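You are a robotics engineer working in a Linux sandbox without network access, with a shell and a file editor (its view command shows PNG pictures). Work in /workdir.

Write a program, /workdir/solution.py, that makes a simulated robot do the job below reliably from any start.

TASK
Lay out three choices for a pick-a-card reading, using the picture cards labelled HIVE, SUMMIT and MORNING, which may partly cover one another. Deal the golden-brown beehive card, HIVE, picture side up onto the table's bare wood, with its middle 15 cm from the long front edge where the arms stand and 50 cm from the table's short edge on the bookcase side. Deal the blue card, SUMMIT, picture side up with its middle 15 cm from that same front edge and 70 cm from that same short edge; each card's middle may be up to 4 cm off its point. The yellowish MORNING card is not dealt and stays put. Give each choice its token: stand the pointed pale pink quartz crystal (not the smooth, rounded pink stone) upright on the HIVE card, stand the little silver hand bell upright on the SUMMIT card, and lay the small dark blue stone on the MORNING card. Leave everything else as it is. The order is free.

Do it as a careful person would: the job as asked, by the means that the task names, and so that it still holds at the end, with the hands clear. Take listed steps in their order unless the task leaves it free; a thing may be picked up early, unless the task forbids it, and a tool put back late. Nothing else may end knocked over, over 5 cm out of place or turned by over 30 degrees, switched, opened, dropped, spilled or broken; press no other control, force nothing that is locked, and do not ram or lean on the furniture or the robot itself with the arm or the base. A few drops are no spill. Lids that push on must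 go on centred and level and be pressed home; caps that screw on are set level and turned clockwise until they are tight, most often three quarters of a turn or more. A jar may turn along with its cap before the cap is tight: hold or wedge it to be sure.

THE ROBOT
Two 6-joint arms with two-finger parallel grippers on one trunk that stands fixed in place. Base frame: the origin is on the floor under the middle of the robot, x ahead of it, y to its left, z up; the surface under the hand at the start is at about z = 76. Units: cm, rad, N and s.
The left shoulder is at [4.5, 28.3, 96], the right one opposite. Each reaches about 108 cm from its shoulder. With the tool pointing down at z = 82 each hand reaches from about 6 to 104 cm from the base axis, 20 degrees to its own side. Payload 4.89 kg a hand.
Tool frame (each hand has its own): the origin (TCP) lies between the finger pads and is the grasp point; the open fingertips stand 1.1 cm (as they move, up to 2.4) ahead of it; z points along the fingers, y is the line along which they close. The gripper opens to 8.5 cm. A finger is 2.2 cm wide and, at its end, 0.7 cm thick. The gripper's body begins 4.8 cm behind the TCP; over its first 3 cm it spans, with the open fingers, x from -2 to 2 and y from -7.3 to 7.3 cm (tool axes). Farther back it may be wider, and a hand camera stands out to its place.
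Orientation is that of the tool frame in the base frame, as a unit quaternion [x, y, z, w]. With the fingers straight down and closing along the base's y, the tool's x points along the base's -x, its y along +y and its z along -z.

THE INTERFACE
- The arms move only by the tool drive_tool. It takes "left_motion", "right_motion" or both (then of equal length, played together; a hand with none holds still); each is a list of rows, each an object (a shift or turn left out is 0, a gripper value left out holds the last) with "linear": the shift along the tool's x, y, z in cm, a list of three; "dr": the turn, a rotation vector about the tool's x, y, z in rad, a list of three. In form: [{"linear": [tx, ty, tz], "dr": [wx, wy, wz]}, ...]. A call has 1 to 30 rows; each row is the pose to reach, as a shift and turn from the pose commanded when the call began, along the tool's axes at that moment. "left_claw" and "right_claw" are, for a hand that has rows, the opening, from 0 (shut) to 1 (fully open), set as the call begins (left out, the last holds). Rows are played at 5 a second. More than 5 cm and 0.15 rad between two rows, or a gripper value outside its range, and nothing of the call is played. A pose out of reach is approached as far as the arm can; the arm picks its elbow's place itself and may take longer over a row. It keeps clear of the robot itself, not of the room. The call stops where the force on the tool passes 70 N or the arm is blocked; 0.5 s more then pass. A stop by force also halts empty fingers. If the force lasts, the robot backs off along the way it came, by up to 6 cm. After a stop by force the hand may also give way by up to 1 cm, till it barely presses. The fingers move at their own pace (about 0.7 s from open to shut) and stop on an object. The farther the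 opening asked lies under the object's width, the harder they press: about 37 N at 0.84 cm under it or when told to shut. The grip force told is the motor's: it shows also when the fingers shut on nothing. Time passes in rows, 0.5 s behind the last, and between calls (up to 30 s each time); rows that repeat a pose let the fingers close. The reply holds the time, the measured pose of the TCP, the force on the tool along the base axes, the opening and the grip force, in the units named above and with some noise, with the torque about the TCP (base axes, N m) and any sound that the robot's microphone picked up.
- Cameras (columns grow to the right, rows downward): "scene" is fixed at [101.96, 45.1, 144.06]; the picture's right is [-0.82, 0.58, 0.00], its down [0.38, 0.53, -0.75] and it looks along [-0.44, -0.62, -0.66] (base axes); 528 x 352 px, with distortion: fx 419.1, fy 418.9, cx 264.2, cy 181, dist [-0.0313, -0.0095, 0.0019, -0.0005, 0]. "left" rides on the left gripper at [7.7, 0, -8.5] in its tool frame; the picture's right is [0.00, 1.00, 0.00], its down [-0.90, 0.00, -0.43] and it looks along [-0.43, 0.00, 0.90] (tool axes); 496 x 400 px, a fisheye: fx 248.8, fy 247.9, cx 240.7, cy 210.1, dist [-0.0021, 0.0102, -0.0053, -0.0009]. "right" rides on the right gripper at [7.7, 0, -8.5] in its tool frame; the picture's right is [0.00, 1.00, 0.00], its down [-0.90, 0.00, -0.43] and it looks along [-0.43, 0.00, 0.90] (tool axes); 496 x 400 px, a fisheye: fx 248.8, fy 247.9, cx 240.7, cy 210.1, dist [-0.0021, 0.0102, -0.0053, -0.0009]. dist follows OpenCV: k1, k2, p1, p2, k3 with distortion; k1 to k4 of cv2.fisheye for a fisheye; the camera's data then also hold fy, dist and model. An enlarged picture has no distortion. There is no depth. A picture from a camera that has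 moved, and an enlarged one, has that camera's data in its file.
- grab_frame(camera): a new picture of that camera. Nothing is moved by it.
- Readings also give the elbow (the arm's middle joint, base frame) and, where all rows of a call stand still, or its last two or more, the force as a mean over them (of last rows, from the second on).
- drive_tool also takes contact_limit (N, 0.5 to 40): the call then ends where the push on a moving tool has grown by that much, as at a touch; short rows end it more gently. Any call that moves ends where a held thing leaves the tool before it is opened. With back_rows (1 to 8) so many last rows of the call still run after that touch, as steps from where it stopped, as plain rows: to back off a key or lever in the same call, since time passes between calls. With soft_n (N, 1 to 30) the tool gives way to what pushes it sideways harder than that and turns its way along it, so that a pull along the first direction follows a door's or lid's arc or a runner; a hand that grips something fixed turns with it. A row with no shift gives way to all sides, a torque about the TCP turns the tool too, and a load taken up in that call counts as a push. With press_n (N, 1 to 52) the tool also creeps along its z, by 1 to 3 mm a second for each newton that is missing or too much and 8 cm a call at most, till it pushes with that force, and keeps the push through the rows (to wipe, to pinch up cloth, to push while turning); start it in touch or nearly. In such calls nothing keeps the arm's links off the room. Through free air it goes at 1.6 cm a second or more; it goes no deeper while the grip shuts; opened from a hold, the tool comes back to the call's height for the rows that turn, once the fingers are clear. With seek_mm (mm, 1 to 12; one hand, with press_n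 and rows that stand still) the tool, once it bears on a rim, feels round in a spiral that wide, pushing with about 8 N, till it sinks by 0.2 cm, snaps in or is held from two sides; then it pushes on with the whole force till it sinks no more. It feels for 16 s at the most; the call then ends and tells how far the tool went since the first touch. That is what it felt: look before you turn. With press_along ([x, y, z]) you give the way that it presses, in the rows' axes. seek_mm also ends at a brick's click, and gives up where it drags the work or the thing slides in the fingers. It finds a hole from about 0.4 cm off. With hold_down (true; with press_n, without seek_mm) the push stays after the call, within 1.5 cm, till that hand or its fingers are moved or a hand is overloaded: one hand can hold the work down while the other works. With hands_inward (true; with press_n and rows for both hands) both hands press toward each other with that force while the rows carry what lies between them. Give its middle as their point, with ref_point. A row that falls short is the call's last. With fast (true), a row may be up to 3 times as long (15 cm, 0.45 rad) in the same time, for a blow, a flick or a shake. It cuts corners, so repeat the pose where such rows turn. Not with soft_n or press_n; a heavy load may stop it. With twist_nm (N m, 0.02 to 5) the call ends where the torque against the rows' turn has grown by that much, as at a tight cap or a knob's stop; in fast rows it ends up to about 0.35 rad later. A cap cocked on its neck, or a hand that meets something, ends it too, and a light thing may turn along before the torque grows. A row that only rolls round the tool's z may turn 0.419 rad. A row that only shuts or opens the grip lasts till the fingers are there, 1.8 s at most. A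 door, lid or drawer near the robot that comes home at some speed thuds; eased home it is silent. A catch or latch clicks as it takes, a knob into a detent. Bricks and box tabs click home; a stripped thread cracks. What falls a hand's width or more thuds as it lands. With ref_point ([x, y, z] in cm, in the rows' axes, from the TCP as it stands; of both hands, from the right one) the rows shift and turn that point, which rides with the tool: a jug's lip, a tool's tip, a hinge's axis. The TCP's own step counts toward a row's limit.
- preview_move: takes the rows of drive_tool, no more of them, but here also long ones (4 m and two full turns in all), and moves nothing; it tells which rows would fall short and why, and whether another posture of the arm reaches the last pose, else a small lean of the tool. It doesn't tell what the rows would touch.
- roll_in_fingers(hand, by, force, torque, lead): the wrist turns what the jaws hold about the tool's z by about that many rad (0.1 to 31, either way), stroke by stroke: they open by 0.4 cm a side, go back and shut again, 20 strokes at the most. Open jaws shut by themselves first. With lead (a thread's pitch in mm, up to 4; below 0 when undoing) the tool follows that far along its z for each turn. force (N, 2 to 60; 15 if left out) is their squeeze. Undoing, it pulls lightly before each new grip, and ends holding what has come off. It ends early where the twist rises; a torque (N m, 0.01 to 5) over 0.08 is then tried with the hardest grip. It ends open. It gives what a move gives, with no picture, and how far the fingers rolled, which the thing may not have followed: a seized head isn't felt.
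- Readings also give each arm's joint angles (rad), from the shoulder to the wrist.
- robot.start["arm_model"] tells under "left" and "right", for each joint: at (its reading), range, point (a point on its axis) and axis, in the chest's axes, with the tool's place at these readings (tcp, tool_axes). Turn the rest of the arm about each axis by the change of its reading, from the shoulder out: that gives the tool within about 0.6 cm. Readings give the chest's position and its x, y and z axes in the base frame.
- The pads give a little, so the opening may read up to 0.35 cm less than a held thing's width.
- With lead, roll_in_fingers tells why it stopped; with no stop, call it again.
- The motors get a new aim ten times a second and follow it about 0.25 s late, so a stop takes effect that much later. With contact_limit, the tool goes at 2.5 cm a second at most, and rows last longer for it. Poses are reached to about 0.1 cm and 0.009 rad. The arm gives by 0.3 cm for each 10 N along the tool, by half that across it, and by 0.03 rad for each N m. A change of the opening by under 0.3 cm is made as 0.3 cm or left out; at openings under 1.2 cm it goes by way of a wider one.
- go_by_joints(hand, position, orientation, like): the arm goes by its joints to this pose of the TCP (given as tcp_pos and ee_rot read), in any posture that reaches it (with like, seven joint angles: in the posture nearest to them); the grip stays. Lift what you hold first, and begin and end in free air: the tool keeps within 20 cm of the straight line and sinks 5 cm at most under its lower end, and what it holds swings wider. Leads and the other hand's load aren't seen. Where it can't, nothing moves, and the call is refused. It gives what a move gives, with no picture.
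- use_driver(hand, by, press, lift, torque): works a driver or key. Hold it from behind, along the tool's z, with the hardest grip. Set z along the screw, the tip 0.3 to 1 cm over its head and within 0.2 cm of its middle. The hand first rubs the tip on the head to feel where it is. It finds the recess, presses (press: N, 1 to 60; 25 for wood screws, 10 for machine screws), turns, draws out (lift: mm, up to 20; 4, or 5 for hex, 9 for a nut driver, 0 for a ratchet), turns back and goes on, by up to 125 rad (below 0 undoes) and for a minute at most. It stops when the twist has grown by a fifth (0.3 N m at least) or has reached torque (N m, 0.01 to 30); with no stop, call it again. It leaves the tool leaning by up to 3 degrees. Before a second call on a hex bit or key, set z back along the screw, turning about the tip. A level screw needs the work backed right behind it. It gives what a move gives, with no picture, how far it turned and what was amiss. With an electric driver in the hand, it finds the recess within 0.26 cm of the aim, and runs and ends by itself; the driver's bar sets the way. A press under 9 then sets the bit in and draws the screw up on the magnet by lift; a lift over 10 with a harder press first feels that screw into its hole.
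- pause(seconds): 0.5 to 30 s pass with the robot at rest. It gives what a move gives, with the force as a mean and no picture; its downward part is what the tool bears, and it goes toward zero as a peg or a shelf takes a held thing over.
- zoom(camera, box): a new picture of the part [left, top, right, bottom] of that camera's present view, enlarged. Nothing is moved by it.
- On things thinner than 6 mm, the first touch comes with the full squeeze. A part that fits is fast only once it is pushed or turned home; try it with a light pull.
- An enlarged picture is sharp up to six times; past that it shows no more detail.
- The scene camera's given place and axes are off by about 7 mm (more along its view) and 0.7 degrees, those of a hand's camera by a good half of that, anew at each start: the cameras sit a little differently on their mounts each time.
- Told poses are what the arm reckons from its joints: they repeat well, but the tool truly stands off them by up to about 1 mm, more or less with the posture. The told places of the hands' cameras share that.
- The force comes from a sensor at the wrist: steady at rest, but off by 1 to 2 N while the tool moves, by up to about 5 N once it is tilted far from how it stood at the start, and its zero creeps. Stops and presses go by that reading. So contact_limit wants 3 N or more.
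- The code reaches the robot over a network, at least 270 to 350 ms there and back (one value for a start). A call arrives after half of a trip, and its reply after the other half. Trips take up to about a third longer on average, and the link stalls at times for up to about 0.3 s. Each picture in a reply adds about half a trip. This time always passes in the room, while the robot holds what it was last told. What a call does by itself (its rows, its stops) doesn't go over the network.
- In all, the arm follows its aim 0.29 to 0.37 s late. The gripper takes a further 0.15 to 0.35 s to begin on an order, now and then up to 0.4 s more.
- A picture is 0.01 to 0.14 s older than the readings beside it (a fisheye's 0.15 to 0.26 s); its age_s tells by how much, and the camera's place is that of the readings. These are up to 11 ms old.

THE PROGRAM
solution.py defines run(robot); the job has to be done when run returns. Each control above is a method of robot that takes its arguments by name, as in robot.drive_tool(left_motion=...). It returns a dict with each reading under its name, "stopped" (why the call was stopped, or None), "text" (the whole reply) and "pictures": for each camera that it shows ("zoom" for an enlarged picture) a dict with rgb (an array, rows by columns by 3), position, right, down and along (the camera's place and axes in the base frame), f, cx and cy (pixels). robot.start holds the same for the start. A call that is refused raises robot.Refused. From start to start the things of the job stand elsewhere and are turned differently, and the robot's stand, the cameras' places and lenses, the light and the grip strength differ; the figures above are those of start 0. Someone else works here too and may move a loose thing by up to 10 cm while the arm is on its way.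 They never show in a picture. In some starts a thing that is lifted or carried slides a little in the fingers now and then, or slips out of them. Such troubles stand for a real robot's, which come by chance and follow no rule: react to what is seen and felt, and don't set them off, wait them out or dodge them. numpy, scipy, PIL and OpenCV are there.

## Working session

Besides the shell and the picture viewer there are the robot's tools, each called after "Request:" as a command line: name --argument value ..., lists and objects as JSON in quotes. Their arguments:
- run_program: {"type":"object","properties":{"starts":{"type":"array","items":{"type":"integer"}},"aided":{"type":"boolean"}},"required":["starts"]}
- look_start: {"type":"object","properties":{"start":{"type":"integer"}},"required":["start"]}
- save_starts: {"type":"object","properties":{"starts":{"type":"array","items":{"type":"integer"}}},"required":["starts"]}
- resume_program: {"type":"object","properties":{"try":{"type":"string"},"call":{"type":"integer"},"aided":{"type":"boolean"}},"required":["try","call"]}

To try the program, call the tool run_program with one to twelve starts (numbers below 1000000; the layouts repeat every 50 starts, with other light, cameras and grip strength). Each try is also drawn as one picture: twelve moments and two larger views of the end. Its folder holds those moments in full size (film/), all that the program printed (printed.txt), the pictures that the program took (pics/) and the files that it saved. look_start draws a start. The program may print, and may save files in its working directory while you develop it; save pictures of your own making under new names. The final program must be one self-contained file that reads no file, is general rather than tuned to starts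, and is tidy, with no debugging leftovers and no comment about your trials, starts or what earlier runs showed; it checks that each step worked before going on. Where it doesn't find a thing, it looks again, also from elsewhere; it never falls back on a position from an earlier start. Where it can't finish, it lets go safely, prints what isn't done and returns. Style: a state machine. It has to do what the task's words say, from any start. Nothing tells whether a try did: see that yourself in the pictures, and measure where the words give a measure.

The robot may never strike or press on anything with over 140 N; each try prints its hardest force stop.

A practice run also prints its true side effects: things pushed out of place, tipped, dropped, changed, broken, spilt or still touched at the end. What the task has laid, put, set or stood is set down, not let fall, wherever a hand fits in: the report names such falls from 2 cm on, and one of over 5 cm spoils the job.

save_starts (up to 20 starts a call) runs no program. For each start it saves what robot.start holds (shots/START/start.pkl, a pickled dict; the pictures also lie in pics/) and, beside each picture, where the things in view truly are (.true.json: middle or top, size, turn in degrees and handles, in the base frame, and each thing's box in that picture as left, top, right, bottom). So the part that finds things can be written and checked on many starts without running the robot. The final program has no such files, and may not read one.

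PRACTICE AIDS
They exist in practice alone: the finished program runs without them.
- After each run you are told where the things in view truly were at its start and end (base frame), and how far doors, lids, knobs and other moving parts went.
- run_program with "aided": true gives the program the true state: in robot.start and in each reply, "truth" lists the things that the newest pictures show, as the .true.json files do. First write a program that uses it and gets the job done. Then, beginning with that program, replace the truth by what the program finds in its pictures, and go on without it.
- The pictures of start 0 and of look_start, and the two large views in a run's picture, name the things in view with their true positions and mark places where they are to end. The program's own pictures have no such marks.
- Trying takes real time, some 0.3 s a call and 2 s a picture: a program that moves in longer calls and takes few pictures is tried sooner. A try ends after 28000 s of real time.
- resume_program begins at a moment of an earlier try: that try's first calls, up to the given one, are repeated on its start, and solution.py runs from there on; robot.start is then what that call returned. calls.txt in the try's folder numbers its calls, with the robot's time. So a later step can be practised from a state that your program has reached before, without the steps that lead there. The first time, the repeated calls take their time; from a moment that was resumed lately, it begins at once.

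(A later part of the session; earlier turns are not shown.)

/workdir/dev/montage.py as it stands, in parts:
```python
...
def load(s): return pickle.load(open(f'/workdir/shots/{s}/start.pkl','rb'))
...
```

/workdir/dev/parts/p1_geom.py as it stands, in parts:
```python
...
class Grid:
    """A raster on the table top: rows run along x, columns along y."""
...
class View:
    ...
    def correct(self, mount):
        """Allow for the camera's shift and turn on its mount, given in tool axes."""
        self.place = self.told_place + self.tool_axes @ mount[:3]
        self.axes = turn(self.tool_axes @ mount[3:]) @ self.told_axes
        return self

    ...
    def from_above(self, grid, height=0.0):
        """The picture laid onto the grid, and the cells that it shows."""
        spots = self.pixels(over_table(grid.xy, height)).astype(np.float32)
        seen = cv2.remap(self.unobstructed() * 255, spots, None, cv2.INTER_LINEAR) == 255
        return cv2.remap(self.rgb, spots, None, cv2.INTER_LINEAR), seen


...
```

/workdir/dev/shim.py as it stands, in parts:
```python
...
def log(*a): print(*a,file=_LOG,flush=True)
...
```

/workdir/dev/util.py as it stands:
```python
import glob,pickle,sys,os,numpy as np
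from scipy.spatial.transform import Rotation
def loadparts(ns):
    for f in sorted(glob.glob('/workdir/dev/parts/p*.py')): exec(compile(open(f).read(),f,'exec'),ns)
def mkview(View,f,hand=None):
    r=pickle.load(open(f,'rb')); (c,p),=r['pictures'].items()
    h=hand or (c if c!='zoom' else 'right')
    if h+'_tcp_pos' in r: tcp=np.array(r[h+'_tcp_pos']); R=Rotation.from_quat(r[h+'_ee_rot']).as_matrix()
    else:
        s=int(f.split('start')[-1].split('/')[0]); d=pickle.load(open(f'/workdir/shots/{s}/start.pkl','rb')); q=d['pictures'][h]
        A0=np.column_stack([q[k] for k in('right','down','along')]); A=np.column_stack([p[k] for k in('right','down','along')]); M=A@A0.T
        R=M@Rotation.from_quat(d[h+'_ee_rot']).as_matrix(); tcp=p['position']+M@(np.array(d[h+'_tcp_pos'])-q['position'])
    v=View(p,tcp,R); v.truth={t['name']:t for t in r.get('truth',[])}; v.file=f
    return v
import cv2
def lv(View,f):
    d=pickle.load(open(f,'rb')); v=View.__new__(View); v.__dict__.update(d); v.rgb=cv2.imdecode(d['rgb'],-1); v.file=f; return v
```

View /workdir/dev/out/a.png

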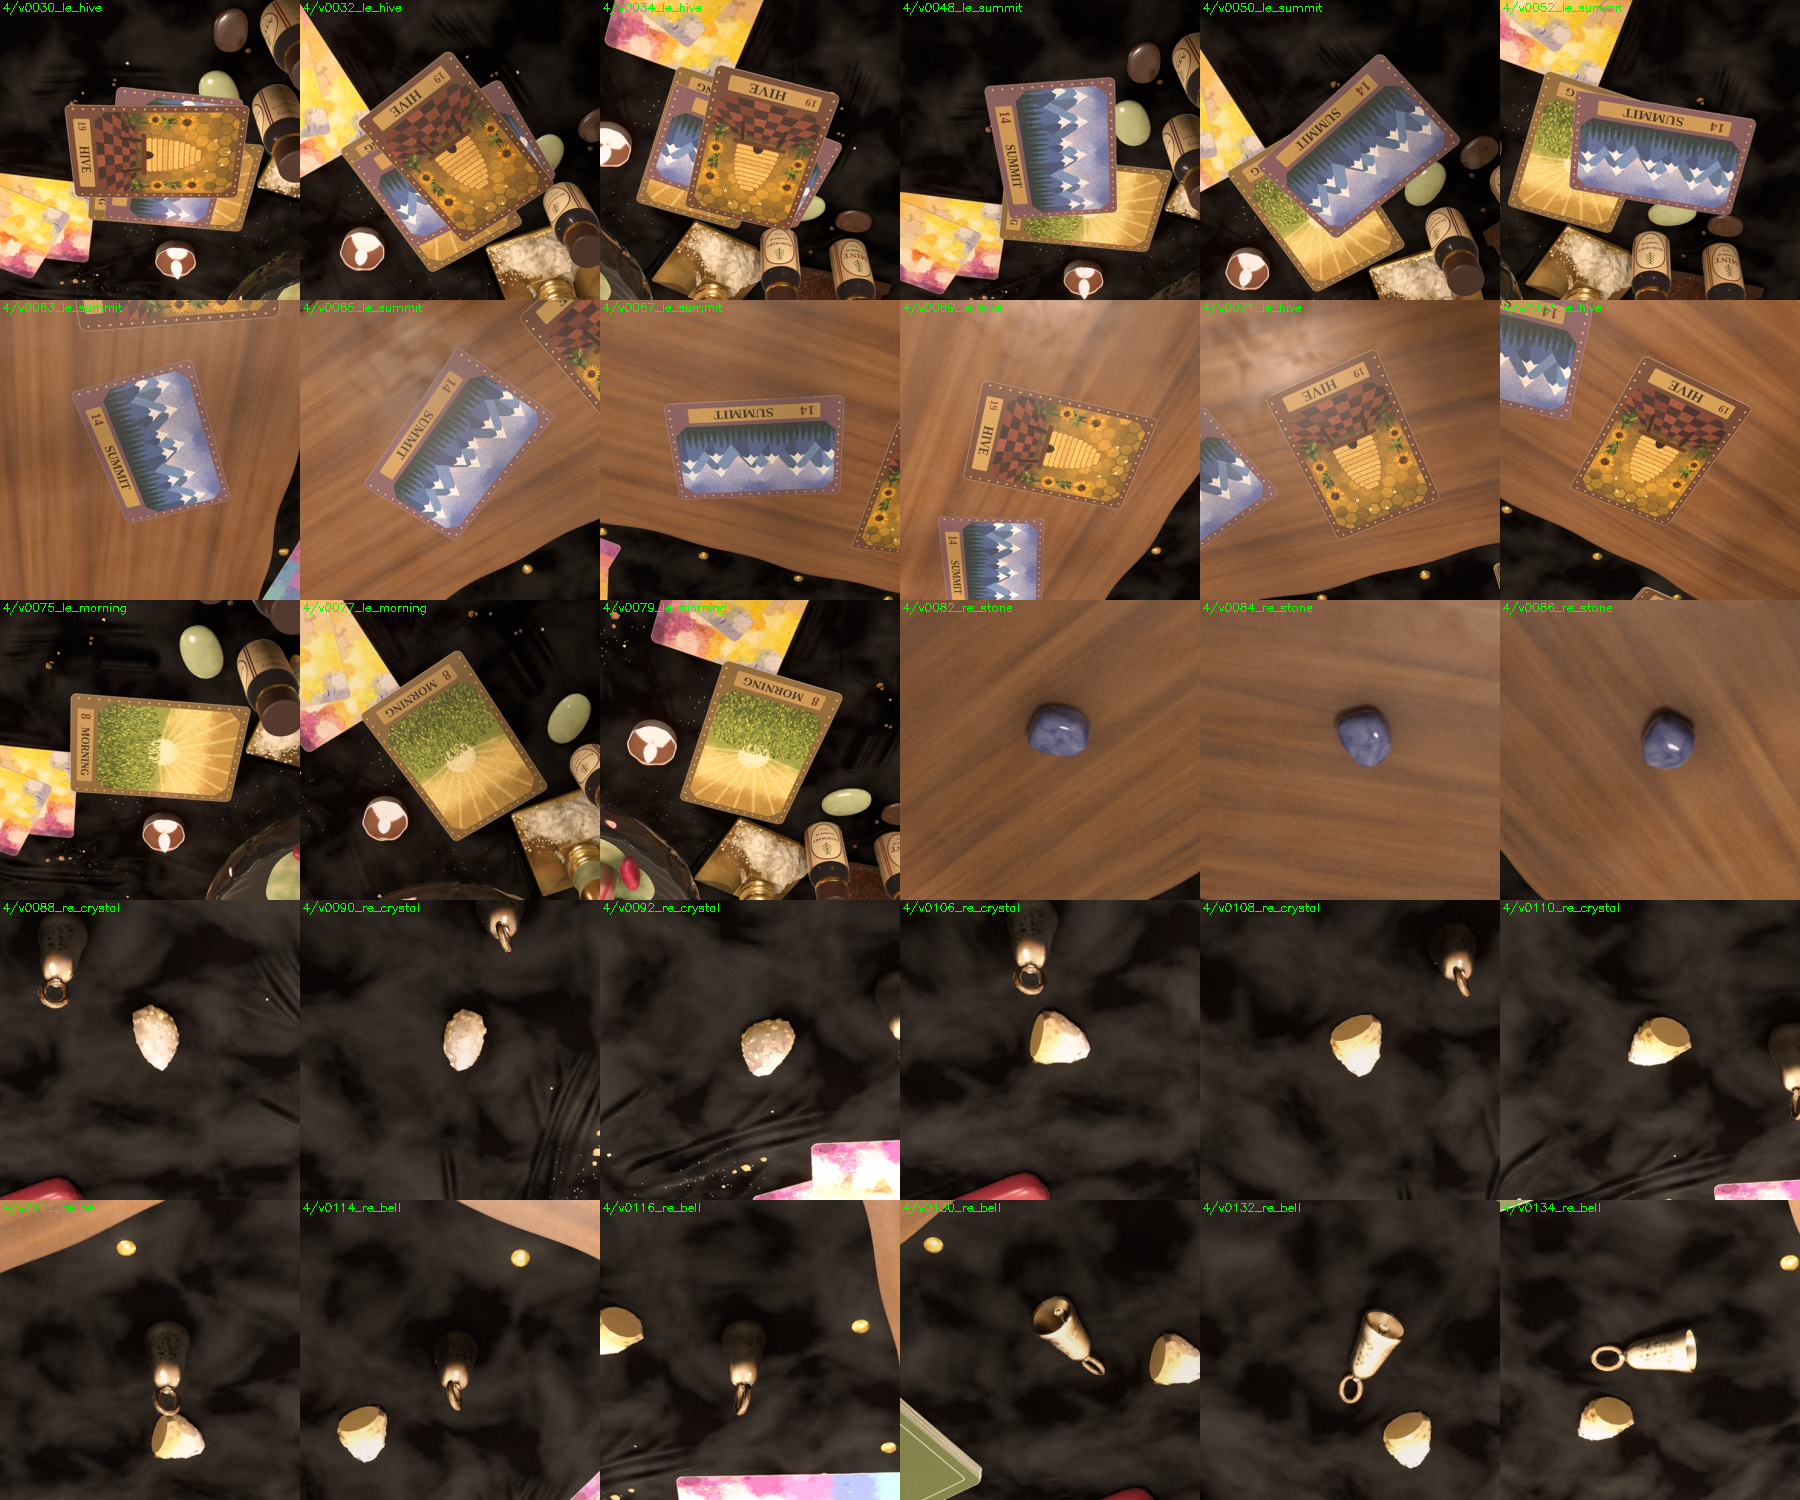

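Request:
run_program --starts '[55,56,64,67,75,109]' --aided true

```text
start 55: the program ran to its end; ended at 334 s after 135 calls; force stops 0; side effects: quartz tipped; bell tipped; picture: runs/010_start55/film.png
truly, at the start (base frame, cm): hive card middle [79.6, 8.1, 76.8], its own corners [[71.4, 10.7, 77.1], [74.2, 1.5, 76.3], [87.8, 5.6, 76.4], [85.0, 14.8, 77.1]], 100% lying open; bare table edge top [43.5, 0.0, 76.0], turned -90.0 degrees; summit card middle [80.9, 7.3, 76.6], its own corners [[74.9, 13.5, 77.2], [77.3, -0.5, 76.1], [86.9, 1.2, 76.1], [84.4, 15.2, 77.1]], 100% lying open; quartz crystal middle [69.5, -19.8, 77.5], turned 45.0 degrees; hand bell middle [80.0, -10.1, 78.8], turned 162.0 degrees; blue stone middle [39.3, -42.1, 76.8], turned -17.0 degrees; morning card middle [82.0, 5.1, 76.1], its own corners [[74.1, 8.6, 76.0], [75.9, -1.0, 76.1], [89.8, 1.6, 76.0], [88.1, 11.1, 76.0]], 100% lying open; trust card middle [67.0, -42.6, 76.9], its own corners [[59.8, -37.9, 76.8], [60.0, -47.5, 76.8], [74.2, -47.3, 76.9], [74.0, -37.6, 76.9]], 100% lying open; moss card middle [67.0, -42.5, 76.8], its own corners [[59.8, -37.8, 76.8], [60.0, -47.5, 76.8], [74.2, -47.2, 76.8], [74.0, -37.5, 76.8]], 100% lying open; breeze card middle [67.0, -42.5, 76.8], its own corners [[59.7, -37.9, 76.7], [60.0, -47.5, 76.7], [74.2, -47.1, 76.7], [73.9, -37.5, 76.7]], 100% lying open; orchard card middle [67.0, -42.5, 76.7], its own corners [[59.8, -37.8, 76.7], [60.0, -47.5, 76.7], [74.2, -47.2, 76.7], [74.0, -37.5, 76.7]], 100% lying open; gate card middle [67.0, -42.5, 76.7], its own corners [[59.9, -37.8, 76.6], [60.0, -47.4, 76.6], [74.2, -47.2, 76.6], [74.1, -37.5, 76.6]], 100% lying open; tide card middle [67.0, -42.5, 76.6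], its own corners [[59.8, -37.8, 76.6], [60.0, -47.5, 76.6], [74.2, -47.2, 76.6], [74.0, -37.5, 76.6]], 100% lying open; nest card middle [67.0, -42.5, 76.5], its own corners [[59.8, -37.8, 76.5], [60.0, -47.5, 76.5], [74.2, -47.2, 76.5], [74.0, -37.5, 76.5]], 100% lying open; ember card middle [66.9, -42.5, 76.5], its own corners [[59.8, -37.7, 76.4], [59.9, -47.4, 76.4], [74.1, -47.2, 76.5], [74.0, -37.5, 76.4]], 100% lying open; dusk card middle [67.0, -42.5, 76.4], its own corners [[59.8, -37.8, 76.4], [60.0, -47.5, 76.4], [74.2, -47.2, 76.4], [74.0, -37.5, 76.4]], 100% lying open
truly, at the end (base frame, cm): hive card middle [45.0, 27.8, 76.1], its own corners [[36.9, 30.7, 76.0], [39.3, 21.3, 76.0], [53.1, 24.8, 76.0], [50.6, 34.2, 76.0]], 100% lying open; bare table edge top [43.5, 0.0, 76.0], turned -90.0 degrees; summit card middle [46.1, 11.1, 76.0], its own corners [[39.3, 16.5, 76.0], [43.6, 2.9, 76.0], [52.8, 5.8, 76.0], [48.6, 19.4, 76.0]], 100% lying open; quartz crystal middle [51.6, 11.5, 76.8], turned -133.0 degrees; hand bell middle [43.7, 11.4, 76.8], turned 94.0 degrees; blue stone middle [39.3, -42.1, 76.8], turned -17.0 degrees; morning card middle [82.0, 5.1, 76.1], its own corners [[74.1, 8.6, 76.0], [75.8, -0.9, 76.1], [89.8, 1.6, 76.0], [88.1, 11.1, 76.0]], 100% lying open; marbled begin card middle [66.4, -4.1, 76.1], its own corners [[60.4, 2.1, 76.0], [58.4, -7.4, 76.0], [72.3, -10.3, 76.0], [74.3, -0.9, 76.1]], 100% lying open; marbled breathe card middle [69.4, -2.7, 76.0], its own corners [[61.7, 1.1, 76.0], [63.1, -8.5, 76.0], [77.1, -6.4, 76.0], [75.7, 3.2, 76.0]], 100% lying open; renewal card middle [66.9, 54.9, 76.2], its own corners [[60.2, 60.3, 76.1], [59.5, 50.6, 76.1], [73.6, 49.5, 76.1], [74.4, 59.2, 76.1]], 100% lying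 open; pink stone middle [68.0, 55.0, 77.0], turned -74.0 degrees; purple stone middle [67.5, 41.0, 77.0], turned 145.0 degrees; shelter card middle [66.4, 41.1, 76.2], its own corners [[59.0, 45.5, 76.1], [59.6, 35.8, 76.1], [73.8, 36.7, 76.1], [73.2, 46.4, 76.1]], 100% lying open; rain card middle [66.5, 40.9, 76.1], its own corners [[59.1, 45.3, 76.1], [59.7, 35.6, 76.1], [73.9, 36.6, 76.1], [73.2, 46.3, 76.1]], 100% lying open
truly, parts that move: lighter trigger slides from 0 (shut) to 9 (open) mm: -0 at the start, -0 to -0 on the way, -0 at the end; bell clapper turns from -28 (shut) to 28 (open) degrees: 5.1 at the start, 5.1 to 5.1 on the way, 5.1 at the end

start 56: the program ran to its end; ended at 326 s after 134 calls; force stops 0; side effects: bell tipped; picture: runs/010_start56/film.png
truly, at the start (base frame, cm): hive card middle [84.6, 3.1, 76.8], its own corners [[76.4, 5.7, 77.1], [79.2, -3.5, 76.3], [92.8, 0.5, 76.4], [90.0, 9.8, 77.1]], 100% lying open; bare table edge top [48.5, -5.0, 76.0], turned -90.0 degrees; summit card middle [85.9, 2.3, 76.6], its own corners [[79.9, 8.5, 77.2], [82.3, -5.5, 76.1], [91.9, -3.8, 76.1], [89.4, 10.1, 77.1]], 100% lying open; quartz crystal middle [89.4, -19.1, 77.5], turned -26.0 degrees; hand bell middle [72.1, -21.8, 78.8], turned -133.0 degrees; blue stone middle [54.7, -13.8, 76.8], turned 134.0 degrees; morning card middle [87.0, 0.1, 76.1], its own corners [[79.1, 3.6, 76.0], [80.9, -6.0, 76.1], [94.8, -3.4, 76.0], [93.1, 6.1, 76.0]], 100% lying open; purple stone middle [72.5, 36.0, 77.0], turned 145.0 degrees; rain card middle [71.5, 35.9, 76.1], its own corners [[64.1, 40.3, 76.1], [64.7, 30.6, 76.1], [78.9, 31.6, 76.1], [78.2, 41.3, 76.1]], 100% lying open; shelter card middle [71.4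, 36.1, 76.2], its own corners [[64.0, 40.5, 76.1], [64.6, 30.8, 76.1], [78.8, 31.7, 76.1], [78.2, 41.4, 76.1]], 100% lying open; marbled begin card middle [71.4, -9.1, 76.1], its own corners [[65.5, -2.9, 76.0], [63.4, -12.4, 76.0], [77.3, -15.4, 76.0], [79.3, -5.9, 76.1]], 100% lying open; marbled breathe card middle [74.4, -7.7, 76.0], its own corners [[66.7, -3.9, 76.0], [68.1, -13.5, 76.0], [82.1, -11.5, 76.0], [80.7, -1.9, 76.0]], 100% lying open; bottle cap middle [90.1, 16.4, 83.5], turned -70.0 degrees; jasper chip middle [86.6, 14.7, 76.3], turned -70.0 degrees; green stone middle [87.7, 9.6, 76.4], turned -52.0 degrees; mint oil bottle middle [90.1, 16.4, 80.0], turned -70.0 degrees
truly, at the end (base frame, cm): hive card middle [43.3, 23.3, 76.1], its own corners [[37.4, 29.6, 76.0], [35.3, 20.1, 76.0], [49.1, 17.1, 76.0], [51.2, 26.5, 76.0]], 100% lying open; bare table edge top [48.5, -5.0, 76.0], turned -90.0 degrees; summit card middle [52.1, 6.8, 76.0], its own corners [[45.9, 12.8, 76.0], [48.7, -1.1, 76.0], [58.3, 0.8, 76.0], [55.5, 14.7, 76.0]], 100% lying open; quartz crystal middle [96.1, -17.8, 77.5], turned -11.0 degrees; hand bell middle [50.0, 6.3, 76.8], turned 54.0 degrees; blue stone middle [54.7, -13.8, 76.8], turned 134.0 degrees; morning card middle [87.0, 0.1, 76.1], its own corners [[79.1, 3.6, 76.0], [80.9, -6.0, 76.1], [94.8, -3.4, 76.0], [93.1, 6.1, 76.0]], 100% lying open; marbled begin card middle [71.4, -9.1, 76.1], its own corners [[65.4, -2.9, 76.0], [63.4, -12.4, 76.0], [77.3, -15.4, 76.0], [79.3, -5.9, 76.1]], 100% lying open; marbled breathe card middle [74.4, -7.7, 76.0], its own corners [[66.7, -3.9, 76.0], [68.1, -13.5, 76.0], [82.1, -11.5, 76.0], [80.7, -1.9, 76.0]], 100% lying open; renewal card middle [71.9, 49.9,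 76.2], its own corners [[65.2, 55.3, 76.1], [64.5, 45.6, 76.1], [78.6, 44.5, 76.1], [79.4, 54.2, 76.1]], 100% lying open; pink stone middle [73.0, 49.9, 77.0], turned -74.0 degrees; shelter card middle [71.4, 36.1, 76.2], its own corners [[64.0, 40.5, 76.1], [64.6, 30.8, 76.1], [78.8, 31.7, 76.1], [78.2, 41.4, 76.1]], 100% lying open; purple stone middle [72.5, 36.0, 77.0], turned 145.0 degrees; rain card middle [71.5, 35.9, 76.1], its own corners [[64.1, 40.3, 76.1], [64.7, 30.6, 76.1], [78.9, 31.6, 76.1], [78.2, 41.3, 76.1]], 100% lying open
truly, parts that move: lighter trigger slides from 0 (shut) to 9 (open) mm: -0 at the start, -0 to -0 on the way, -0 at the end; bell clapper turns from -28 (shut) to 28 (open) degrees: 13.3 at the start, 13.3 to 13.3 on the way, 13.3 at the end

start 64: the program ran to its end; ended at 333 s after 134 calls; force stops 0; side effects: quartz tipped; bell tipped; quartz was dropped, not set down; quartz crystal was let fall 8 cm into its place; picture: runs/010_start64/film.png
truly, at the start (base frame, cm): hive card middle [89.6, 13.1, 76.8], its own corners [[81.4, 15.7, 77.1], [84.2, 6.5, 76.3], [97.8, 10.6, 76.4], [95.0, 19.8, 77.1]], 100% lying open; bare table edge top [53.5, 5.0, 76.0], turned -90.0 degrees; summit card middle [90.9, 12.3, 76.6], its own corners [[84.9, 18.5, 77.2], [87.3, 4.5, 76.1], [96.9, 6.2, 76.1], [94.4, 20.2, 77.1]], 100% lying open; quartz crystal middle [96.0, -24.2, 77.5], turned 123.0 degrees; hand bell middle [90.7, -15.8, 78.8], turned 14.0 degrees; blue stone middle [47.3, -13.1, 76.8], turned 24.0 degrees; morning card middle [92.0, 10.1, 76.1], its own corners [[84.1, 13.6, 76.0], [85.9, 4.0, 76.1], [99.8, 6.6, 76.0], [98.1, 16.1, 76.0]], 100% lying open; trust card middle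 [77.0, -37.6, 76.9], its own corners [[69.8, -32.9, 76.8], [70.0, -42.5, 76.8], [84.2, -42.3, 76.9], [84.0, -32.6, 76.9]], 100% lying open; moss card middle [77.0, -37.5, 76.8], its own corners [[69.8, -32.8, 76.8], [70.0, -42.5, 76.8], [84.2, -42.2, 76.8], [84.0, -32.5, 76.8]], 100% lying open; nest card middle [77.0, -37.5, 76.5], its own corners [[69.8, -32.8, 76.5], [70.0, -42.5, 76.5], [84.2, -42.2, 76.5], [84.0, -32.5, 76.5]], 100% lying open; marbled begin card middle [76.4, 0.9, 76.1], its own corners [[70.5, 7.1, 76.0], [68.4, -2.4, 76.0], [82.3, -5.4, 76.0], [84.3, 4.1, 76.1]], 100% lying open
truly, at the end (base frame, cm): hive card middle [54.7, 31.9, 76.1], its own corners [[47.2, 36.0, 76.0], [48.1, 26.3, 76.0], [62.3, 27.8, 76.0], [61.3, 37.4, 76.0]], 100% lying open; bare table edge top [53.5, 5.0, 76.0], turned -90.0 degrees; summit card middle [58.0, 18.4, 76.0], its own corners [[49.8, 21.2, 76.0], [58.4, 9.8, 76.0], [66.1, 15.7, 76.0], [57.6, 27.0, 76.0]], 100% lying open; quartz crystal middle [88.8, 3.8, 76.8], turned -47.0 degrees; hand bell middle [45.9, -19.0, 76.7], turned -22.0 degrees; blue stone middle [47.3, -13.1, 76.8], turned 24.0 degrees; morning card middle [92.0, 10.1, 76.1], its own corners [[84.1, 13.6, 76.0], [85.8, 4.1, 76.1], [99.8, 6.6, 76.0], [98.1, 16.1, 76.0]], 100% lying open; bell clapper middle [45.4, -21.1, 76.4], turned to -11.6 degrees (shut -28.0, open 28.0); shelter card middle [76.4, 46.1, 76.2], its own corners [[69.0, 50.5, 76.1], [69.6, 40.8, 76.1], [83.8, 41.7, 76.1], [83.2, 51.4, 76.1]], 100% lying open; rain card middle [76.5, 45.9, 76.1], its own corners [[69.1, 50.3, 76.1], [69.7, 40.6, 76.1], [83.9, 41.6, 76.1], [83.2, 51.3, 76.1]], 100% lying open; purple stone middle [77.5, 46.0, 77.0], turned 145.0 degrees
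truly, parts that move: lighter trigger slides from 0 (shut) to 9 (open) mm: -0 at the start, -0 to -0 on the way, -0 at the end; bell clapper turns from -28 (shut) to 28 (open) degrees: -11.6 at the start, -11.6 to -11.6 on the way, -11.6 at the end

start 67: the program ran to its end; ended at 326 s after 134 calls; force stops 0; side effects: bell tipped; quartz was dropped, not set down; quartz crystal was let fall 8 cm into its place; picture: runs/010_start67/film.png
truly, at the start (base frame, cm): hive card middle [89.6, 13.1, 76.8], its own corners [[81.4, 15.7, 77.1], [84.2, 6.5, 76.3], [97.8, 10.5, 76.4], [95.0, 19.8, 77.1]], 100% lying open; bare table edge top [53.5, 5.0, 76.0], turned -90.0 degrees; summit card middle [90.9, 12.3, 76.6], its own corners [[84.9, 18.5, 77.2], [87.3, 4.5, 76.1], [96.9, 6.2, 76.1], [94.4, 20.1, 77.1]], 100% lying open; quartz crystal middle [80.1, -9.5, 77.5], turned -77.0 degrees; hand bell middle [82.1, -17.7, 78.8], turned 46.0 degrees; blue stone middle [64.5, -24.1, 76.8], turned -83.0 degrees; morning card middle [92.0, 10.1, 76.1], its own corners [[84.1, 13.6, 76.0], [85.9, 4.0, 76.1], [99.8, 6.6, 76.0], [98.1, 16.1, 76.0]], 100% lying open; purple stone middle [77.5, 46.0, 77.0], turned 145.0 degrees; shelter card middle [76.4, 46.1, 76.2], its own corners [[69.0, 50.5, 76.1], [69.6, 40.8, 76.1], [83.8, 41.7, 76.1], [83.2, 51.4, 76.1]], 100% lying open; rain card middle [76.5, 45.9, 76.1], its own corners [[69.1, 50.3, 76.1], [69.7, 40.6, 76.1], [83.9, 41.6, 76.1], [83.2, 51.3, 76.1]], 100% lying open; bottle cap middle [95.1, 26.4, 83.5], turned -70.0 degrees; pink stone middle [78.0, 59.9, 77.0], turned -74.0 degrees; renewal card middle [76.9, 59.9, 76.2], its own corners [[70.2, 65.3, 76.1], [69.5, 55.6, 76.1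], [83.6, 54.5, 76.1], [84.4, 64.2, 76.1]], 100% lying open; white tealight middle [92.5, 38.0, 76.7], turned -90.0 degrees; bloom card middle [77.0, 59.9, 76.1], its own corners [[70.3, 65.3, 76.1], [69.6, 55.7, 76.1], [83.7, 54.5, 76.1], [84.5, 64.2, 76.1]], 100% lying open; mint oil bottle middle [95.1, 26.4, 80.0], turned -70.0 degrees
truly, at the end (base frame, cm): hive card middle [54.4, 31.8, 76.1], its own corners [[47.0, 36.1, 76.0], [47.7, 26.4, 76.0], [61.9, 27.5, 76.0], [61.1, 37.2, 76.0]], 100% lying open; bare table edge top [53.5, 5.0, 76.0], turned -90.0 degrees; summit card middle [56.1, 16.0, 76.0], its own corners [[48.9, 20.8, 76.0], [54.3, 7.6, 76.0], [63.3, 11.3, 76.0], [57.9, 24.4, 76.0]], 100% lying open; quartz crystal middle [79.4, 11.5, 77.5], turned -142.0 degrees; hand bell middle [47.2, -18.3, 76.7], turned -91.0 degrees; blue stone middle [64.5, -24.1, 76.8], turned -83.0 degrees; morning card middle [92.0, 10.1, 76.1], its own corners [[84.1, 13.6, 76.0], [85.9, 4.1, 76.1], [99.8, 6.6, 76.0], [98.1, 16.1, 76.0]], 100% lying open; bell clapper middle [45.2, -19.2, 76.4], turned to -15.4 degrees (shut -28.0, open 28.0); trust card middle [77.0, -37.6, 76.9], its own corners [[69.8, -32.9, 76.8], [70.0, -42.6, 76.8], [84.2, -42.3, 76.9], [84.0, -32.6, 76.9]], 100% lying open; moss card middle [77.0, -37.5, 76.8], its own corners [[69.8, -32.8, 76.8], [70.0, -42.5, 76.8], [84.2, -42.2, 76.8], [84.0, -32.5, 76.8]], 100% lying open; shelter card middle [76.4, 46.1, 76.2], its own corners [[69.0, 50.5, 76.1], [69.6, 40.8, 76.1], [83.8, 41.7, 76.1], [83.2, 51.4, 76.1]], 100% lying open; gate card middle [77.0, -37.5, 76.7], its own corners [[69.9, -32.8, 76.6], [70.0, -42.5, 76.6], [84.2, -42.3, 76.6], [84.1, -32.6, 76.6]], 100% lying open; ember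 card middle [76.9, -37.5, 76.5], its own corners [[69.7, -32.8, 76.4], [69.9, -42.5, 76.4], [84.1, -42.2, 76.5], [83.9, -32.5, 76.4]], 100% lying open; rain card middle [76.5, 45.9, 76.1], its own corners [[69.1, 50.3, 76.1], [69.7, 40.6, 76.1], [83.9, 41.6, 76.1], [83.2, 51.3, 76.1]], 100% lying open; nest card middle [77.0, -37.5, 76.5], its own corners [[69.8, -32.8, 76.5], [70.0, -42.5, 76.5], [84.2, -42.2, 76.5], [84.0, -32.5, 76.5]], 100% lying open; purple stone middle [77.5, 46.0, 77.0], turned 145.0 degrees
truly, parts that move: lighter trigger slides from 0 (shut) to 9 (open) mm: -0 at the start, -0 to -0 on the way, -0 at the end; bell clapper turns from -28 (shut) to 28 (open) degrees: -15.4 at the start, -15.4 to -15.4 on the way, -15.4 at the end

start 75: the program crashed; ended at 255 s after 103 calls; force stops 0; side effects: none; picture: runs/010_start75/film.png
truly, at the start (base frame, cm): hive card middle [89.6, 8.1, 76.8], its own corners [[81.4, 10.7, 77.1], [84.2, 1.5, 76.3], [97.8, 5.5, 76.4], [95.0, 14.8, 77.1]], 100% lying open; bare table edge top [53.5, 0.0, 76.0], turned -90.0 degrees; summit card middle [90.9, 7.3, 76.6], its own corners [[84.9, 13.5, 77.2], [87.3, -0.5, 76.1], [96.9, 1.2, 76.1], [94.4, 15.1, 77.1]], 100% lying open; quartz crystal middle [90.1, -11.9, 77.5], turned -123.0 degrees; hand bell middle [84.3, -22.6, 78.8], turned -97.0 degrees; blue stone middle [62.6, -20.4, 76.8], turned 124.0 degrees; morning card middle [92.0, 5.1, 76.1], its own corners [[84.1, 8.6, 76.0], [85.9, -1.0, 76.1], [99.8, 1.6, 76.0], [98.1, 11.1, 76.0]], 100% lying open; purple stone middle [77.5, 41.0, 77.0], turned 145.0 degrees; shelter card middle [76.4, 41.1, 76.2], its own corners [[69.0, 45.5, 76.1], [69.6, 35.8, 76.1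], [83.8, 36.7, 76.1], [83.2, 46.4, 76.1]], 100% lying open; rain card middle [76.5, 40.9, 76.1], its own corners [[69.1, 45.3, 76.1], [69.7, 35.6, 76.1], [83.9, 36.6, 76.1], [83.2, 46.3, 76.1]], 100% lying open; trust card middle [77.0, -42.6, 76.9], its own corners [[69.8, -37.9, 76.8], [70.0, -47.6, 76.8], [84.2, -47.3, 76.9], [84.0, -37.6, 76.9]], 100% lying open; moss card middle [77.0, -42.5, 76.8], its own corners [[69.8, -37.8, 76.8], [70.0, -47.5, 76.8], [84.2, -47.2, 76.8], [84.0, -37.5, 76.8]], 100% lying open; breeze card middle [77.0, -42.5, 76.8], its own corners [[69.7, -37.9, 76.7], [70.0, -47.6, 76.7], [84.2, -47.2, 76.7], [83.9, -37.5, 76.7]], 100% lying open; orchard card middle [77.0, -42.5, 76.7], its own corners [[69.8, -37.8, 76.7], [70.0, -47.5, 76.7], [84.2, -47.2, 76.7], [84.0, -37.5, 76.7]], 100% lying open; nest card middle [77.0, -42.5, 76.5], its own corners [[69.8, -37.8, 76.5], [70.0, -47.5, 76.5], [84.2, -47.2, 76.5], [84.0, -37.5, 76.5]], 100% lying open; ember card middle [76.9, -42.5, 76.5], its own corners [[69.7, -37.8, 76.4], [69.9, -47.5, 76.4], [84.1, -47.2, 76.5], [83.9, -37.5, 76.4]], 100% lying open
truly, at the end (base frame, cm): hive card middle [55.1, 27.9, 76.1], its own corners [[46.9, 30.6, 76.0], [49.6, 21.3, 76.0], [63.3, 25.2, 76.0], [60.6, 34.5, 76.0]], 100% lying open; bare table edge top [53.5, 0.0, 76.0], turned -90.0 degrees; summit card middle [56.9, 11.6, 76.0], its own corners [[50.0, 16.8, 76.0], [54.6, 3.4, 76.0], [63.8, 6.5, 76.0], [59.1, 19.9, 76.0]], 100% lying open; quartz crystal middle [81.4, 4.5, 77.5], turned 52.0 degrees; hand bell middle [84.3, -22.6, 78.8], turned -97.0 degrees; blue stone middle [62.6, -20.4, 76.8], turned 124.0 degrees; morning card middle [91.9, 5.1, 76.1], its own corners [[84.1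, 8.8, 76.0], [85.6, -0.8, 76.1], [99.7, 1.4, 76.0], [98.1, 11.0, 76.0]], 100% lying open; shelter card middle [76.4, 41.1, 76.2], its own corners [[69.0, 45.5, 76.1], [69.6, 35.8, 76.1], [83.8, 36.7, 76.1], [83.2, 46.4, 76.1]], 100% lying open; rain card middle [76.5, 40.9, 76.1], its own corners [[69.1, 45.3, 76.1], [69.7, 35.6, 76.1], [83.9, 36.6, 76.1], [83.2, 46.3, 76.1]], 100% lying open; purple stone middle [77.5, 41.0, 77.0], turned 145.0 degrees; renewal card middle [76.9, 54.9, 76.2], its own corners [[70.2, 60.3, 76.1], [69.5, 50.6, 76.1], [83.6, 49.5, 76.1], [84.4, 59.2, 76.1]], 100% lying open; pink stone middle [78.0, 54.9, 77.0], turned -74.0 degrees; bottle cap middle [95.1, 21.4, 83.5], turned -70.0 degrees; white tealight middle [92.5, 33.0, 76.7], turned -90.0 degrees; jasper chip middle [91.7, 19.7, 76.3], turned -70.0 degrees; mint oil bottle middle [95.1, 21.4, 80.0], turned -70.0 degrees
truly, parts that move: lighter trigger slides from 0 (shut) to 9 (open) mm: -0 at the start, -0 to -0 on the way, -0 at the end
Traceback (most recent call last):
  File "solution.py", line 428, in run
    R.aim(over_table(goal),0,0.4); TAG[0]='wide'; R.picture(); log('## toppled at',goal.round(1)); tr(n); views(n)
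    ~~~~~^^^^^^^^^^^^^^^^^^^^^^^^
  File "solution.py", line 342, in aim
    return self.travel(tcp, axes)
           ~~~~~~~~~~~^^^^^^^^^^^
  File "solution.py", line 312, in travel
    self.go(*self.swivel((self.tcp, self.axes), (np.array([*tcp[:2], level]), axes)), (tcp, axes), gap=gap)
    ~~~~~~~^^^^^^^^^^^^^^^^^^^^^^^^^^^^^^^^^^^^^^^^^^^^^^^^^^^^^^^^^^^^^^^^^^^^^^^^^^^^^^^^^^^^^^^^^^^^^^^^
  File "solution.py", line 287, in go
    raise Trouble(f"the {self.side} hand did not arrive ({stopped or 'out of reach'})")
<run_path>.Trouble: the right hand did not arrive (out of reach)

start 109: the program ran to its end; ended at 333 s after 134 calls; force stops 0; side effects: quartz tipped; bell tipped; picture: runs/010_start109/film.png
truly, at the start (base frame, cm): hive card middle [79.6, 8.1, 76.8], its own corners [[71.4, 10.7, 77.1], [74.2, 1.5, 76.3], [87.8, 5.5, 76.4], [85.0, 14.8, 77.1]], 100% lying open; bare table edge top [43.5, 0.0, 76.0], turned -90.0 degrees; summit card middle [80.9, 7.3, 76.6], its own corners [[74.9, 13.5, 77.2], [77.3, -0.5, 76.1], [86.9, 1.2, 76.1], [84.4, 15.1, 77.1]], 100% lying open; quartz crystal middle [75.5, -19.3, 77.5], turned 55.0 degrees; hand bell middle [85.7, -28.5, 78.8], turned 86.0 degrees; blue stone middle [47.6, -3.9, 76.8], turned 59.0 degrees; morning card middle [82.0, 5.1, 76.1], its own corners [[74.1, 8.6, 76.0], [75.9, -1.0, 76.1], [89.8, 1.6, 76.0], [88.1, 11.1, 76.0]], 100% lying open; trust card middle [67.0, -42.6, 76.9], its own corners [[59.8, -37.9, 76.8], [60.0, -47.6, 76.8], [74.2, -47.3, 76.9], [74.0, -37.6, 76.9]], 100% lying open; moss card middle [67.0, -42.5, 76.8], its own corners [[59.8, -37.8, 76.8], [60.0, -47.5, 76.8], [74.2, -47.2, 76.8], [74.0, -37.5, 76.8]], 100% lying open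; nest card middle [67.0, -42.5, 76.5], its own corners [[59.8, -37.8, 76.5], [60.0, -47.5, 76.5], [74.2, -47.2, 76.5], [74.0, -37.5, 76.5]], 100% lying open; ember card middle [66.9, -42.5, 76.5], its own corners [[59.7, -37.8, 76.4], [59.9, -47.4, 76.4], [74.1, -47.2, 76.5], [73.9, -37.5, 76.4]], 100% lying open; frost card middle [67.0, -42.5, 76.3], its own corners [[59.8, -37.7, 76.2], [60.0, -47.4, 76.2], [74.2, -47.2, 76.2], [74.0, -37.5, 76.2]], 100% lying open; lighter trigger middle [80.4, -38.5, 76.9], slid to -0.0 (shut 0.0, open 0.9); candle lighter middle [80.6, -41.3, 76.9], turned -90.0 degrees; bottle cap middle [85.1, 21.4, 83.5], turned -70.0 degrees; purple stone middle [67.5, 41.0, 77.0], turned 145.0 degrees
truly, at the end (base frame, cm): hive card middle [44.5, 26.8, 76.0], its own corners [[36.9, 30.8, 76.0], [38.0, 21.2, 76.0], [52.1, 22.8, 76.0], [51.0, 32.5, 76.0]], 100% lying open; bare table edge top [43.5, 0.0, 76.0], turned -90.0 degrees; summit card middle [48.0, 15.0, 76.1], its own corners [[39.4, 15.7, 76.0], [50.4, 6.8, 76.0], [56.5, 14.3, 76.0], [45.5, 23.2, 76.1]], 100% lying open; quartz crystal middle [46.2, 27.8, 76.8], turned 29.0 degrees; hand bell middle [36.5, -26.6, 76.7], turned 19.0 degrees; blue stone middle [47.6, -3.9, 76.8], turned 59.0 degrees; morning card middle [82.0, 5.1, 76.1], its own corners [[74.1, 8.6, 76.0], [75.8, -0.9, 76.1], [89.8, 1.6, 76.0], [88.1, 11.1, 76.0]], 100% lying open; pink stone middle [68.0, 54.9, 77.0], turned -74.0 degrees; renewal card middle [66.9, 54.9, 76.2], its own corners [[60.2, 60.3, 76.1], [59.5, 50.6, 76.1], [73.6, 49.5, 76.1], [74.4, 59.2, 76.1]], 100% lying open; purple stone middle [67.5, 41.0, 77.0], turned 145.0 degrees; shelter card middle [66.4, 41.1, 76.2], its own corners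 [[59.0, 45.5, 76.1], [59.6, 35.8, 76.1], [73.8, 36.7, 76.1], [73.2, 46.4, 76.1]], 100% lying open; rain card middle [66.5, 40.9, 76.1], its own corners [[59.1, 45.3, 76.1], [59.7, 35.6, 76.1], [73.9, 36.6, 76.1], [73.2, 46.3, 76.1]], 100% lying open
truly, parts that move: lighter trigger slides from 0 (shut) to 9 (open) mm: -0 at the start, -0 to -0 on the way, -0 at the end; bell clapper turns from -28 (shut) to 28 (open) degrees: 15.5 at the start, 15.5 to 15.5 on the way, 15.5 at the end
```

```bash
cd /workdir && for s in 55 56 64 67 75 109; do echo "== $s"; grep -E '^(##)|stopped|short|left the|sound|heard' runs/010_start$s/log.txt | grep -v 'as much as' | cut -c1-230; done
```

```text
== 55
## pull hive card ang 0.75 [1.11 0.95]
## touch 0.25
  41 l 106.5 [38.67, 29.85, 78.77] F [0.7, -0.4, 4.1] gap 0.19 0.3  left hand out of reach, approached as far as the arm can: row 9 (row 9: the arm would meet the robot's body; short by 0.1 cm and 0.0 rad)
## pull summit card ang 0.35 [0.84 1.09]
## touch 0.23
## toppled at [49.4 10.6]
## toppled at [42.1 11. ]
== 56
## pull hive card ang 0.75 [1.12 1.11]
## touch 0.1
## pull summit card ang 0.34 [0.97 0.87]
## touch 0.1
## toppled at [53.6  6.6]
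## toppled at [48.5  5.9]
== 64
## pull hive card ang 0.39 [1.35 1.33]
## touch 0.16
## pull summit card ang 0.3 [1.37 0.85]
## touch 1.07
  97 r 247.5 [85.75, 3.97, 86.57] F [-0.6, -0.3, -1.1] gap 1.88 38.6  right hand out of reach, approached as far as the arm can: row 15 (row 15: joint 3 at its end (1 is at the shoulder); short by 2.2 cm and 0.122 rad)
  98 r 248.9 [85.4, 4.74, 86.28] F [-0.4, -0.4, -1.0] gap 1.88 38.9  right hand out of reach, approached as far as the arm can: row 2 (row 2: joint 3 at its end (1 is at the shoulder); short by 1.0 cm and 0.052 rad)
  100 r 253.0 [85.2, 4.61, 88.97] F [-0.2, 0.0, -0.7] gap 6.04 0.2  right hand out of reach, approached as far as the arm can: row 2 (row 2: joint 3 at its end (1 is at the shoulder); short by 2.7 cm and 0.0 rad)
  102 r 258.2 [85.01, 4.43, 91.12] F [-0.1, -0.2, -0.8] gap 6.04 0.1  right hand out of reach, approached as far as the arm can: row 1 (row 1: joint 3 at its end (1 is at the shoulder); short by 1.2 cm and 0.0 rad)
## toppled at [79.1 25. ]
## toppled at [ 46.2 -20.3]
== 67
## pull hive card ang 0.56 [0.85 1.23]
## touch 0.16
## pull summit card ang 0.25 [1.2  0.85]
## touch 0.08
  97 r 242.3 [79.38, 14.02, 86.77] F [-0.8, 0.1, 0.3] gap 2.09 26.9  right hand out of reach, approached as far as the arm can: row 10 (row 10: joint 3 at its end (1 is at the shoulder); short by 0.5 cm and 0.017 rad)
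  98 r 243.5 [79.31, 14.29, 86.58] F [-0.9, 0.2, 0.8] gap 2.09 26.7  right hand out of reach, approached as far as the arm can: row 1 (row 1: joint 3 at its end (1 is at the shoulder); short by 0.7 cm and 0.017 rad)
  100 r 247.5 [79.14, 14.14, 88.3] F [-0.8, 0.1, 0.1] gap 5.97 0.0  right hand out of reach, approached as far as the arm can: row 1 (row 1: joint 3 at its end (1 is at the shoulder); short by 0.9 cm and 0.0 rad)
  102 r 252.5 [79.02, 14.08, 89.6] F [-0.8, 0.7, 0.9] gap 5.97 0.0  right hand out of reach, approached as far as the arm can: row 1 (row 1: joint 3 at its end (1 is at the shoulder); short by 2.2 cm and 0.0 rad)
## toppled at [80.  25.8]
## toppled at [ 46.4 -19.6]
== 75
## pull hive card ang 0.32 [1.37 0.9 ]
## touch 0.16
## pull summit card ang 0.33 [0.82 0.89]
## touch 1.0
  97 r 236.9 [70.1, 12.49, 86.59] F [0.4, -0.3, 0.4] gap 0.0 16.9 stopped in row 14 (right hand): the held thing left the tool; the commanded pose is now the measured one
  102 r 253.0 [57.08, 28.72, 98.5] F [0.2, 0.8, 0.7] gap 6.04 0.0  right hand out of reach, approached as far as the arm can: row 4 (row 4: joint 3 at its end (1 is at the shoulder); short by 3.8 cm and 0.0 rad)
  103 r 254.9 [56.73, 27.98, 98.95] F [0.2, 0.6, 0.8] gap 8.52 0.0  right hand out of reach, approached as far as the arm can: row 2 (row 2: joint 3 at its end (1 is at the shoulder); short by 0.8 cm and 0.122 rad)
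== 109
## pull hive card ang 0.41 [0.91 0.96]
## touch 0.11
  40 l 104.1 [38.65, 29.48, 78.69] F [0.1, -0.9, 3.3] gap 0.27 0.1  left hand out of reach, approached as far as the arm can: row 8 (row 8: the arm would meet the robot's body; short by 0.2 cm and 0.0 rad)
## pull summit card ang 0.2 [1.13 1.37]
## touch 1.08
## toppled at [48.3 27.8]
## toppled at [ 36.9 -24.8]
```

```bash
cd /workdir && cat > dev/cl.py <<'E'
import sys,re,ast,numpy as np
for f in sys.argv[1:]:
    print('==',f); last={}
    for l in open(f+'/log.txt'):
        if l.startswith('## pull'): print(l.strip())
        m=re.match(r'T (hive|summit|morning|marbled)[^\[]*(\[.*?\]) (\[\[.*)',l)
        if m:
            c=np.array(ast.literal_eval(m[2])); C=np.array(ast.literal_eval(m[3])); y=np.degrees(np.arctan2(*(C[3]-C[0])[1::-1]))
            k=(c[0],c[1],y/10)
            if m[1] not in last or np.abs(np.subtract(k,last[m[1]])).max()>.25: 
                if m[1] in last or m[1]=='summit': print('  ',m[1],c.round(1),round(y),C[:,2].round(1))
                last[m[1]]=k
E
python dev/cl.py runs/009_start4 runs/010_*; grep -B4 -A2 'left the tool' runs/010_start75/log.txt | cut -c1-150
```

```text
== runs/009_start4
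   summit [80.9 12.3 76.6] 10 [77.2 76.1 76.1 77.1]
## pull hive card ang 0.56 [0.91 1.21]
   hive [45.9 31.5 76.1] 9 [76. 76. 76. 76.]
   summit [78.  15.1 76.9] 23 [77.4 76.1 76.2 77.5]
## pull summit card ang 0.12 [1.02 1.19]
   summit [46.  15.7 76. ] 22 [76. 76. 76. 76.]
== runs/010_start109
   summit [80.9  7.3 76.6] 10 [77.2 76.1 76.1 77.1]
## pull hive card ang 0.41 [0.91 0.96]
   hive [45.  26.7 76.1] 8 [76. 76. 76. 76.]
   summit [80.4  7.7 76.7] 11 [77.2 76.1 76.1 77.2]
## pull summit card ang 0.2 [1.13 1.37]
   hive [44.5 26.8 76.1] 6 [76. 76. 76. 76.]
   summit [48.  15.  76.1] 51 [76.  76.  76.  76.1]
== runs/010_start55
   summit [80.9  7.3 76.6] 10 [77.2 76.1 76.1 77.1]
## pull hive card ang 0.75 [1.11 0.95]
   hive [45.2 27.6 76.1] 13 [76. 76. 76. 76.]
   summit [76.  11.7 77. ] 17 [77.7 76.1 76.2 77.8]
## pull summit card ang 0.35 [0.84 1.09]
   summit [46.  11.1 76. ] 17 [76. 76. 76. 76.]
== runs/010_start56
   summit [85.9  2.3 76.6] 10 [77.2 76.1 76.1 77.1]
## pull hive card ang 0.75 [1.12 1.11]
   hive [50.1 22.8 76.1] 14 [76. 76. 76. 76.]
   summit [77.   8.6 76.6] 1 [76.  76.  77.2 77.1]
## pull summit card ang 0.34 [0.97 0.87]
   hive [43.3 23.3 76.1] -13 [76. 76. 76. 76.]
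   summit [52.1  6.8 76. ] 11 [76. 76. 76. 76.]
== runs/010_start64
   summit [90.9 12.3 76.6] 10 [77.2 76.1 76.1 77.1]
## pull hive card ang 0.39 [1.35 1.33]
   hive [54.7 31.9 76.1] 6 [76. 76. 76. 76.]
   summit [90.5 12.7 76.7] 12 [77.2 76.1 76.1 77.2]
## pull summit card ang 0.3 [1.37 0.85]
   summit [58.  18.4 76. ] 37 [76. 76. 76. 76.]
== runs/010_start67
   summit [90.9 12.3 76.6] 10 [77.2 76.1 76.1 77.1]
## pull hive card ang 0.56 [0.85 1.23]
   hive [54.4 31.8 76.1] 4 [76. 76. 76. 76.]
   summit [87.8 15.  76.8] 23 [77.3 76.1 76.2 77.5]
## pull summit card ang 0.25 [1.2  0.85]
   summit [56.1 16.  76. ] 22 [76. 76. 76. 76.]
== runs/010_start75
   summit [90.9  7.3 76.6] 10 [77.2 76.1 76.1 77.1]
## pull hive card ang 0.32 [1.37 0.9 ]
   hive [55.1 27.9 76.1] 16 [76. 76. 76. 76.]
   summit [90.4  7.6 76.7] 11 [77.2 76.1 76.1 77.2]
## pull summit card ang 0.33 [0.82 0.89]
   summit [56.9 11.6 76. ] 19 [76. 76. 76. 76.]
  93 r 225.9 [89.9, -12.24, 86.92] F [1.0, 1.3, 0.7] gap 4.72 0.0 
  94 r 229.0 [89.88, -12.29, 78.89] F [2.3, 0.7, 0.8] gap 4.72 0.1 
  95 r 231.6 [89.88, -12.29, 78.9] F [2.2, 0.9, 1.0] gap 1.92 21.8 
  96 r 233.3 [89.83, -12.28, 85.93] F [1.4, 0.9, -0.4] gap 1.92 22.0 
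  97 r 236.9 [70.1, 12.49, 86.59] F [0.4, -0.3, 0.4] gap 0.0 16.9 stopped in row 14 (right hand): the held thing left the tool; the commanded pose is 
  98 r 242.8 [57.16, 28.78, 79.23] F [0.5, 0.3, 0.7] gap 0.0 16.4 
  99 r 245.7 [57.11, 28.86, 79.29] F [0.6, 0.4, 1.3] gap 6.04 0.1 
```

```bash
cd /workdir && cat >> dev/util.py <<'E'

def overviews(View,d):
    fs=sorted(glob.glob(d+'/v*.pkl')); m={}
    for f in fs:
        if 'over' not in f:
            s=os.path.basename(f)[6]
            if s not in m: m[s]=pickle.load(open(f,'rb'))['mount']
    return [lv(View,f).correct(m[os.path.basename(f)[6]]) for f in fs if 'over' in f],m
RUNS=sorted(glob.glob('/workdir/runs/009_*')+glob.glob('/workdir/runs/010_*'))
E
cat > dev/t3.py <<'E'
from util import *; loadparts(globals())
g=Grid((15,-85),(125,90),0.2); out=[]
for d in RUNS:
    V,m=overviews(View,d); print(d[-8:],*[np.round(m[k]*[1,1,1,100,100,100],2) for k in m])
    L=[v.from_above(g) for v in V]; I=np.array([np.where(s[...,None],i,np.nan) for i,s in L],np.float32)
    out.append(np.nan_to_num(np.nanmedian(I,0)).astype(np.uint8)[::-1,::-1,::-1])
    n=sum(s.astype(int) for i,s in L)
out=[out[i] for i in (0,3,5)]+[cv2.applyColorMap((np.minimum(n,6)*42).astype(np.uint8),2)[::-1,::-1]]
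cv2.imwrite('out/a.png',np.vstack([np.hstack(out[:2]),np.hstack(out[2:])]))
E
cd dev && python t3.py 2>&1 | grep -v -i 'warn\|nanmed'
```

```text
9_start4 [-0.3  -0.11  0.46  0.47  0.33  0.31] [-0.1   0.39 -0.11  0.54  0.45 -0.61]
start109 [ 0.44 -0.33  0.05  0.11 -0.96 -0.03] [-0.19  0.13  0.38 -0.54 -0.56 -0.09]
_start55 [-0.36  0.32  0.53  0.35  0.29  0.79] [-0.22  0.02  0.44  0.37  0.14 -0.05]
_start56 [-0.19 -0.38  0.61 -0.07  0.78 -0.13] [ 0.08  0.16 -0.31  0.11 -0.68 -0.2 ]
_start64 [-0.41  0.42 -0.25  0.26  0.08 -0.02] [-0.04 -0.2   0.3   0.46 -0.26  0.11]
_start67 [-0.17  0.1  -0.03 -0.27  0.41 -0.75] [-0.06  0.27  0.02 -0.76 -0.16  0.22]
_start75 [-0.42 -0.28  0.11 -0.59  0.4   0.38] [ 0.28 -0.02 -0.29  0.65  0.39 -0.26]
```

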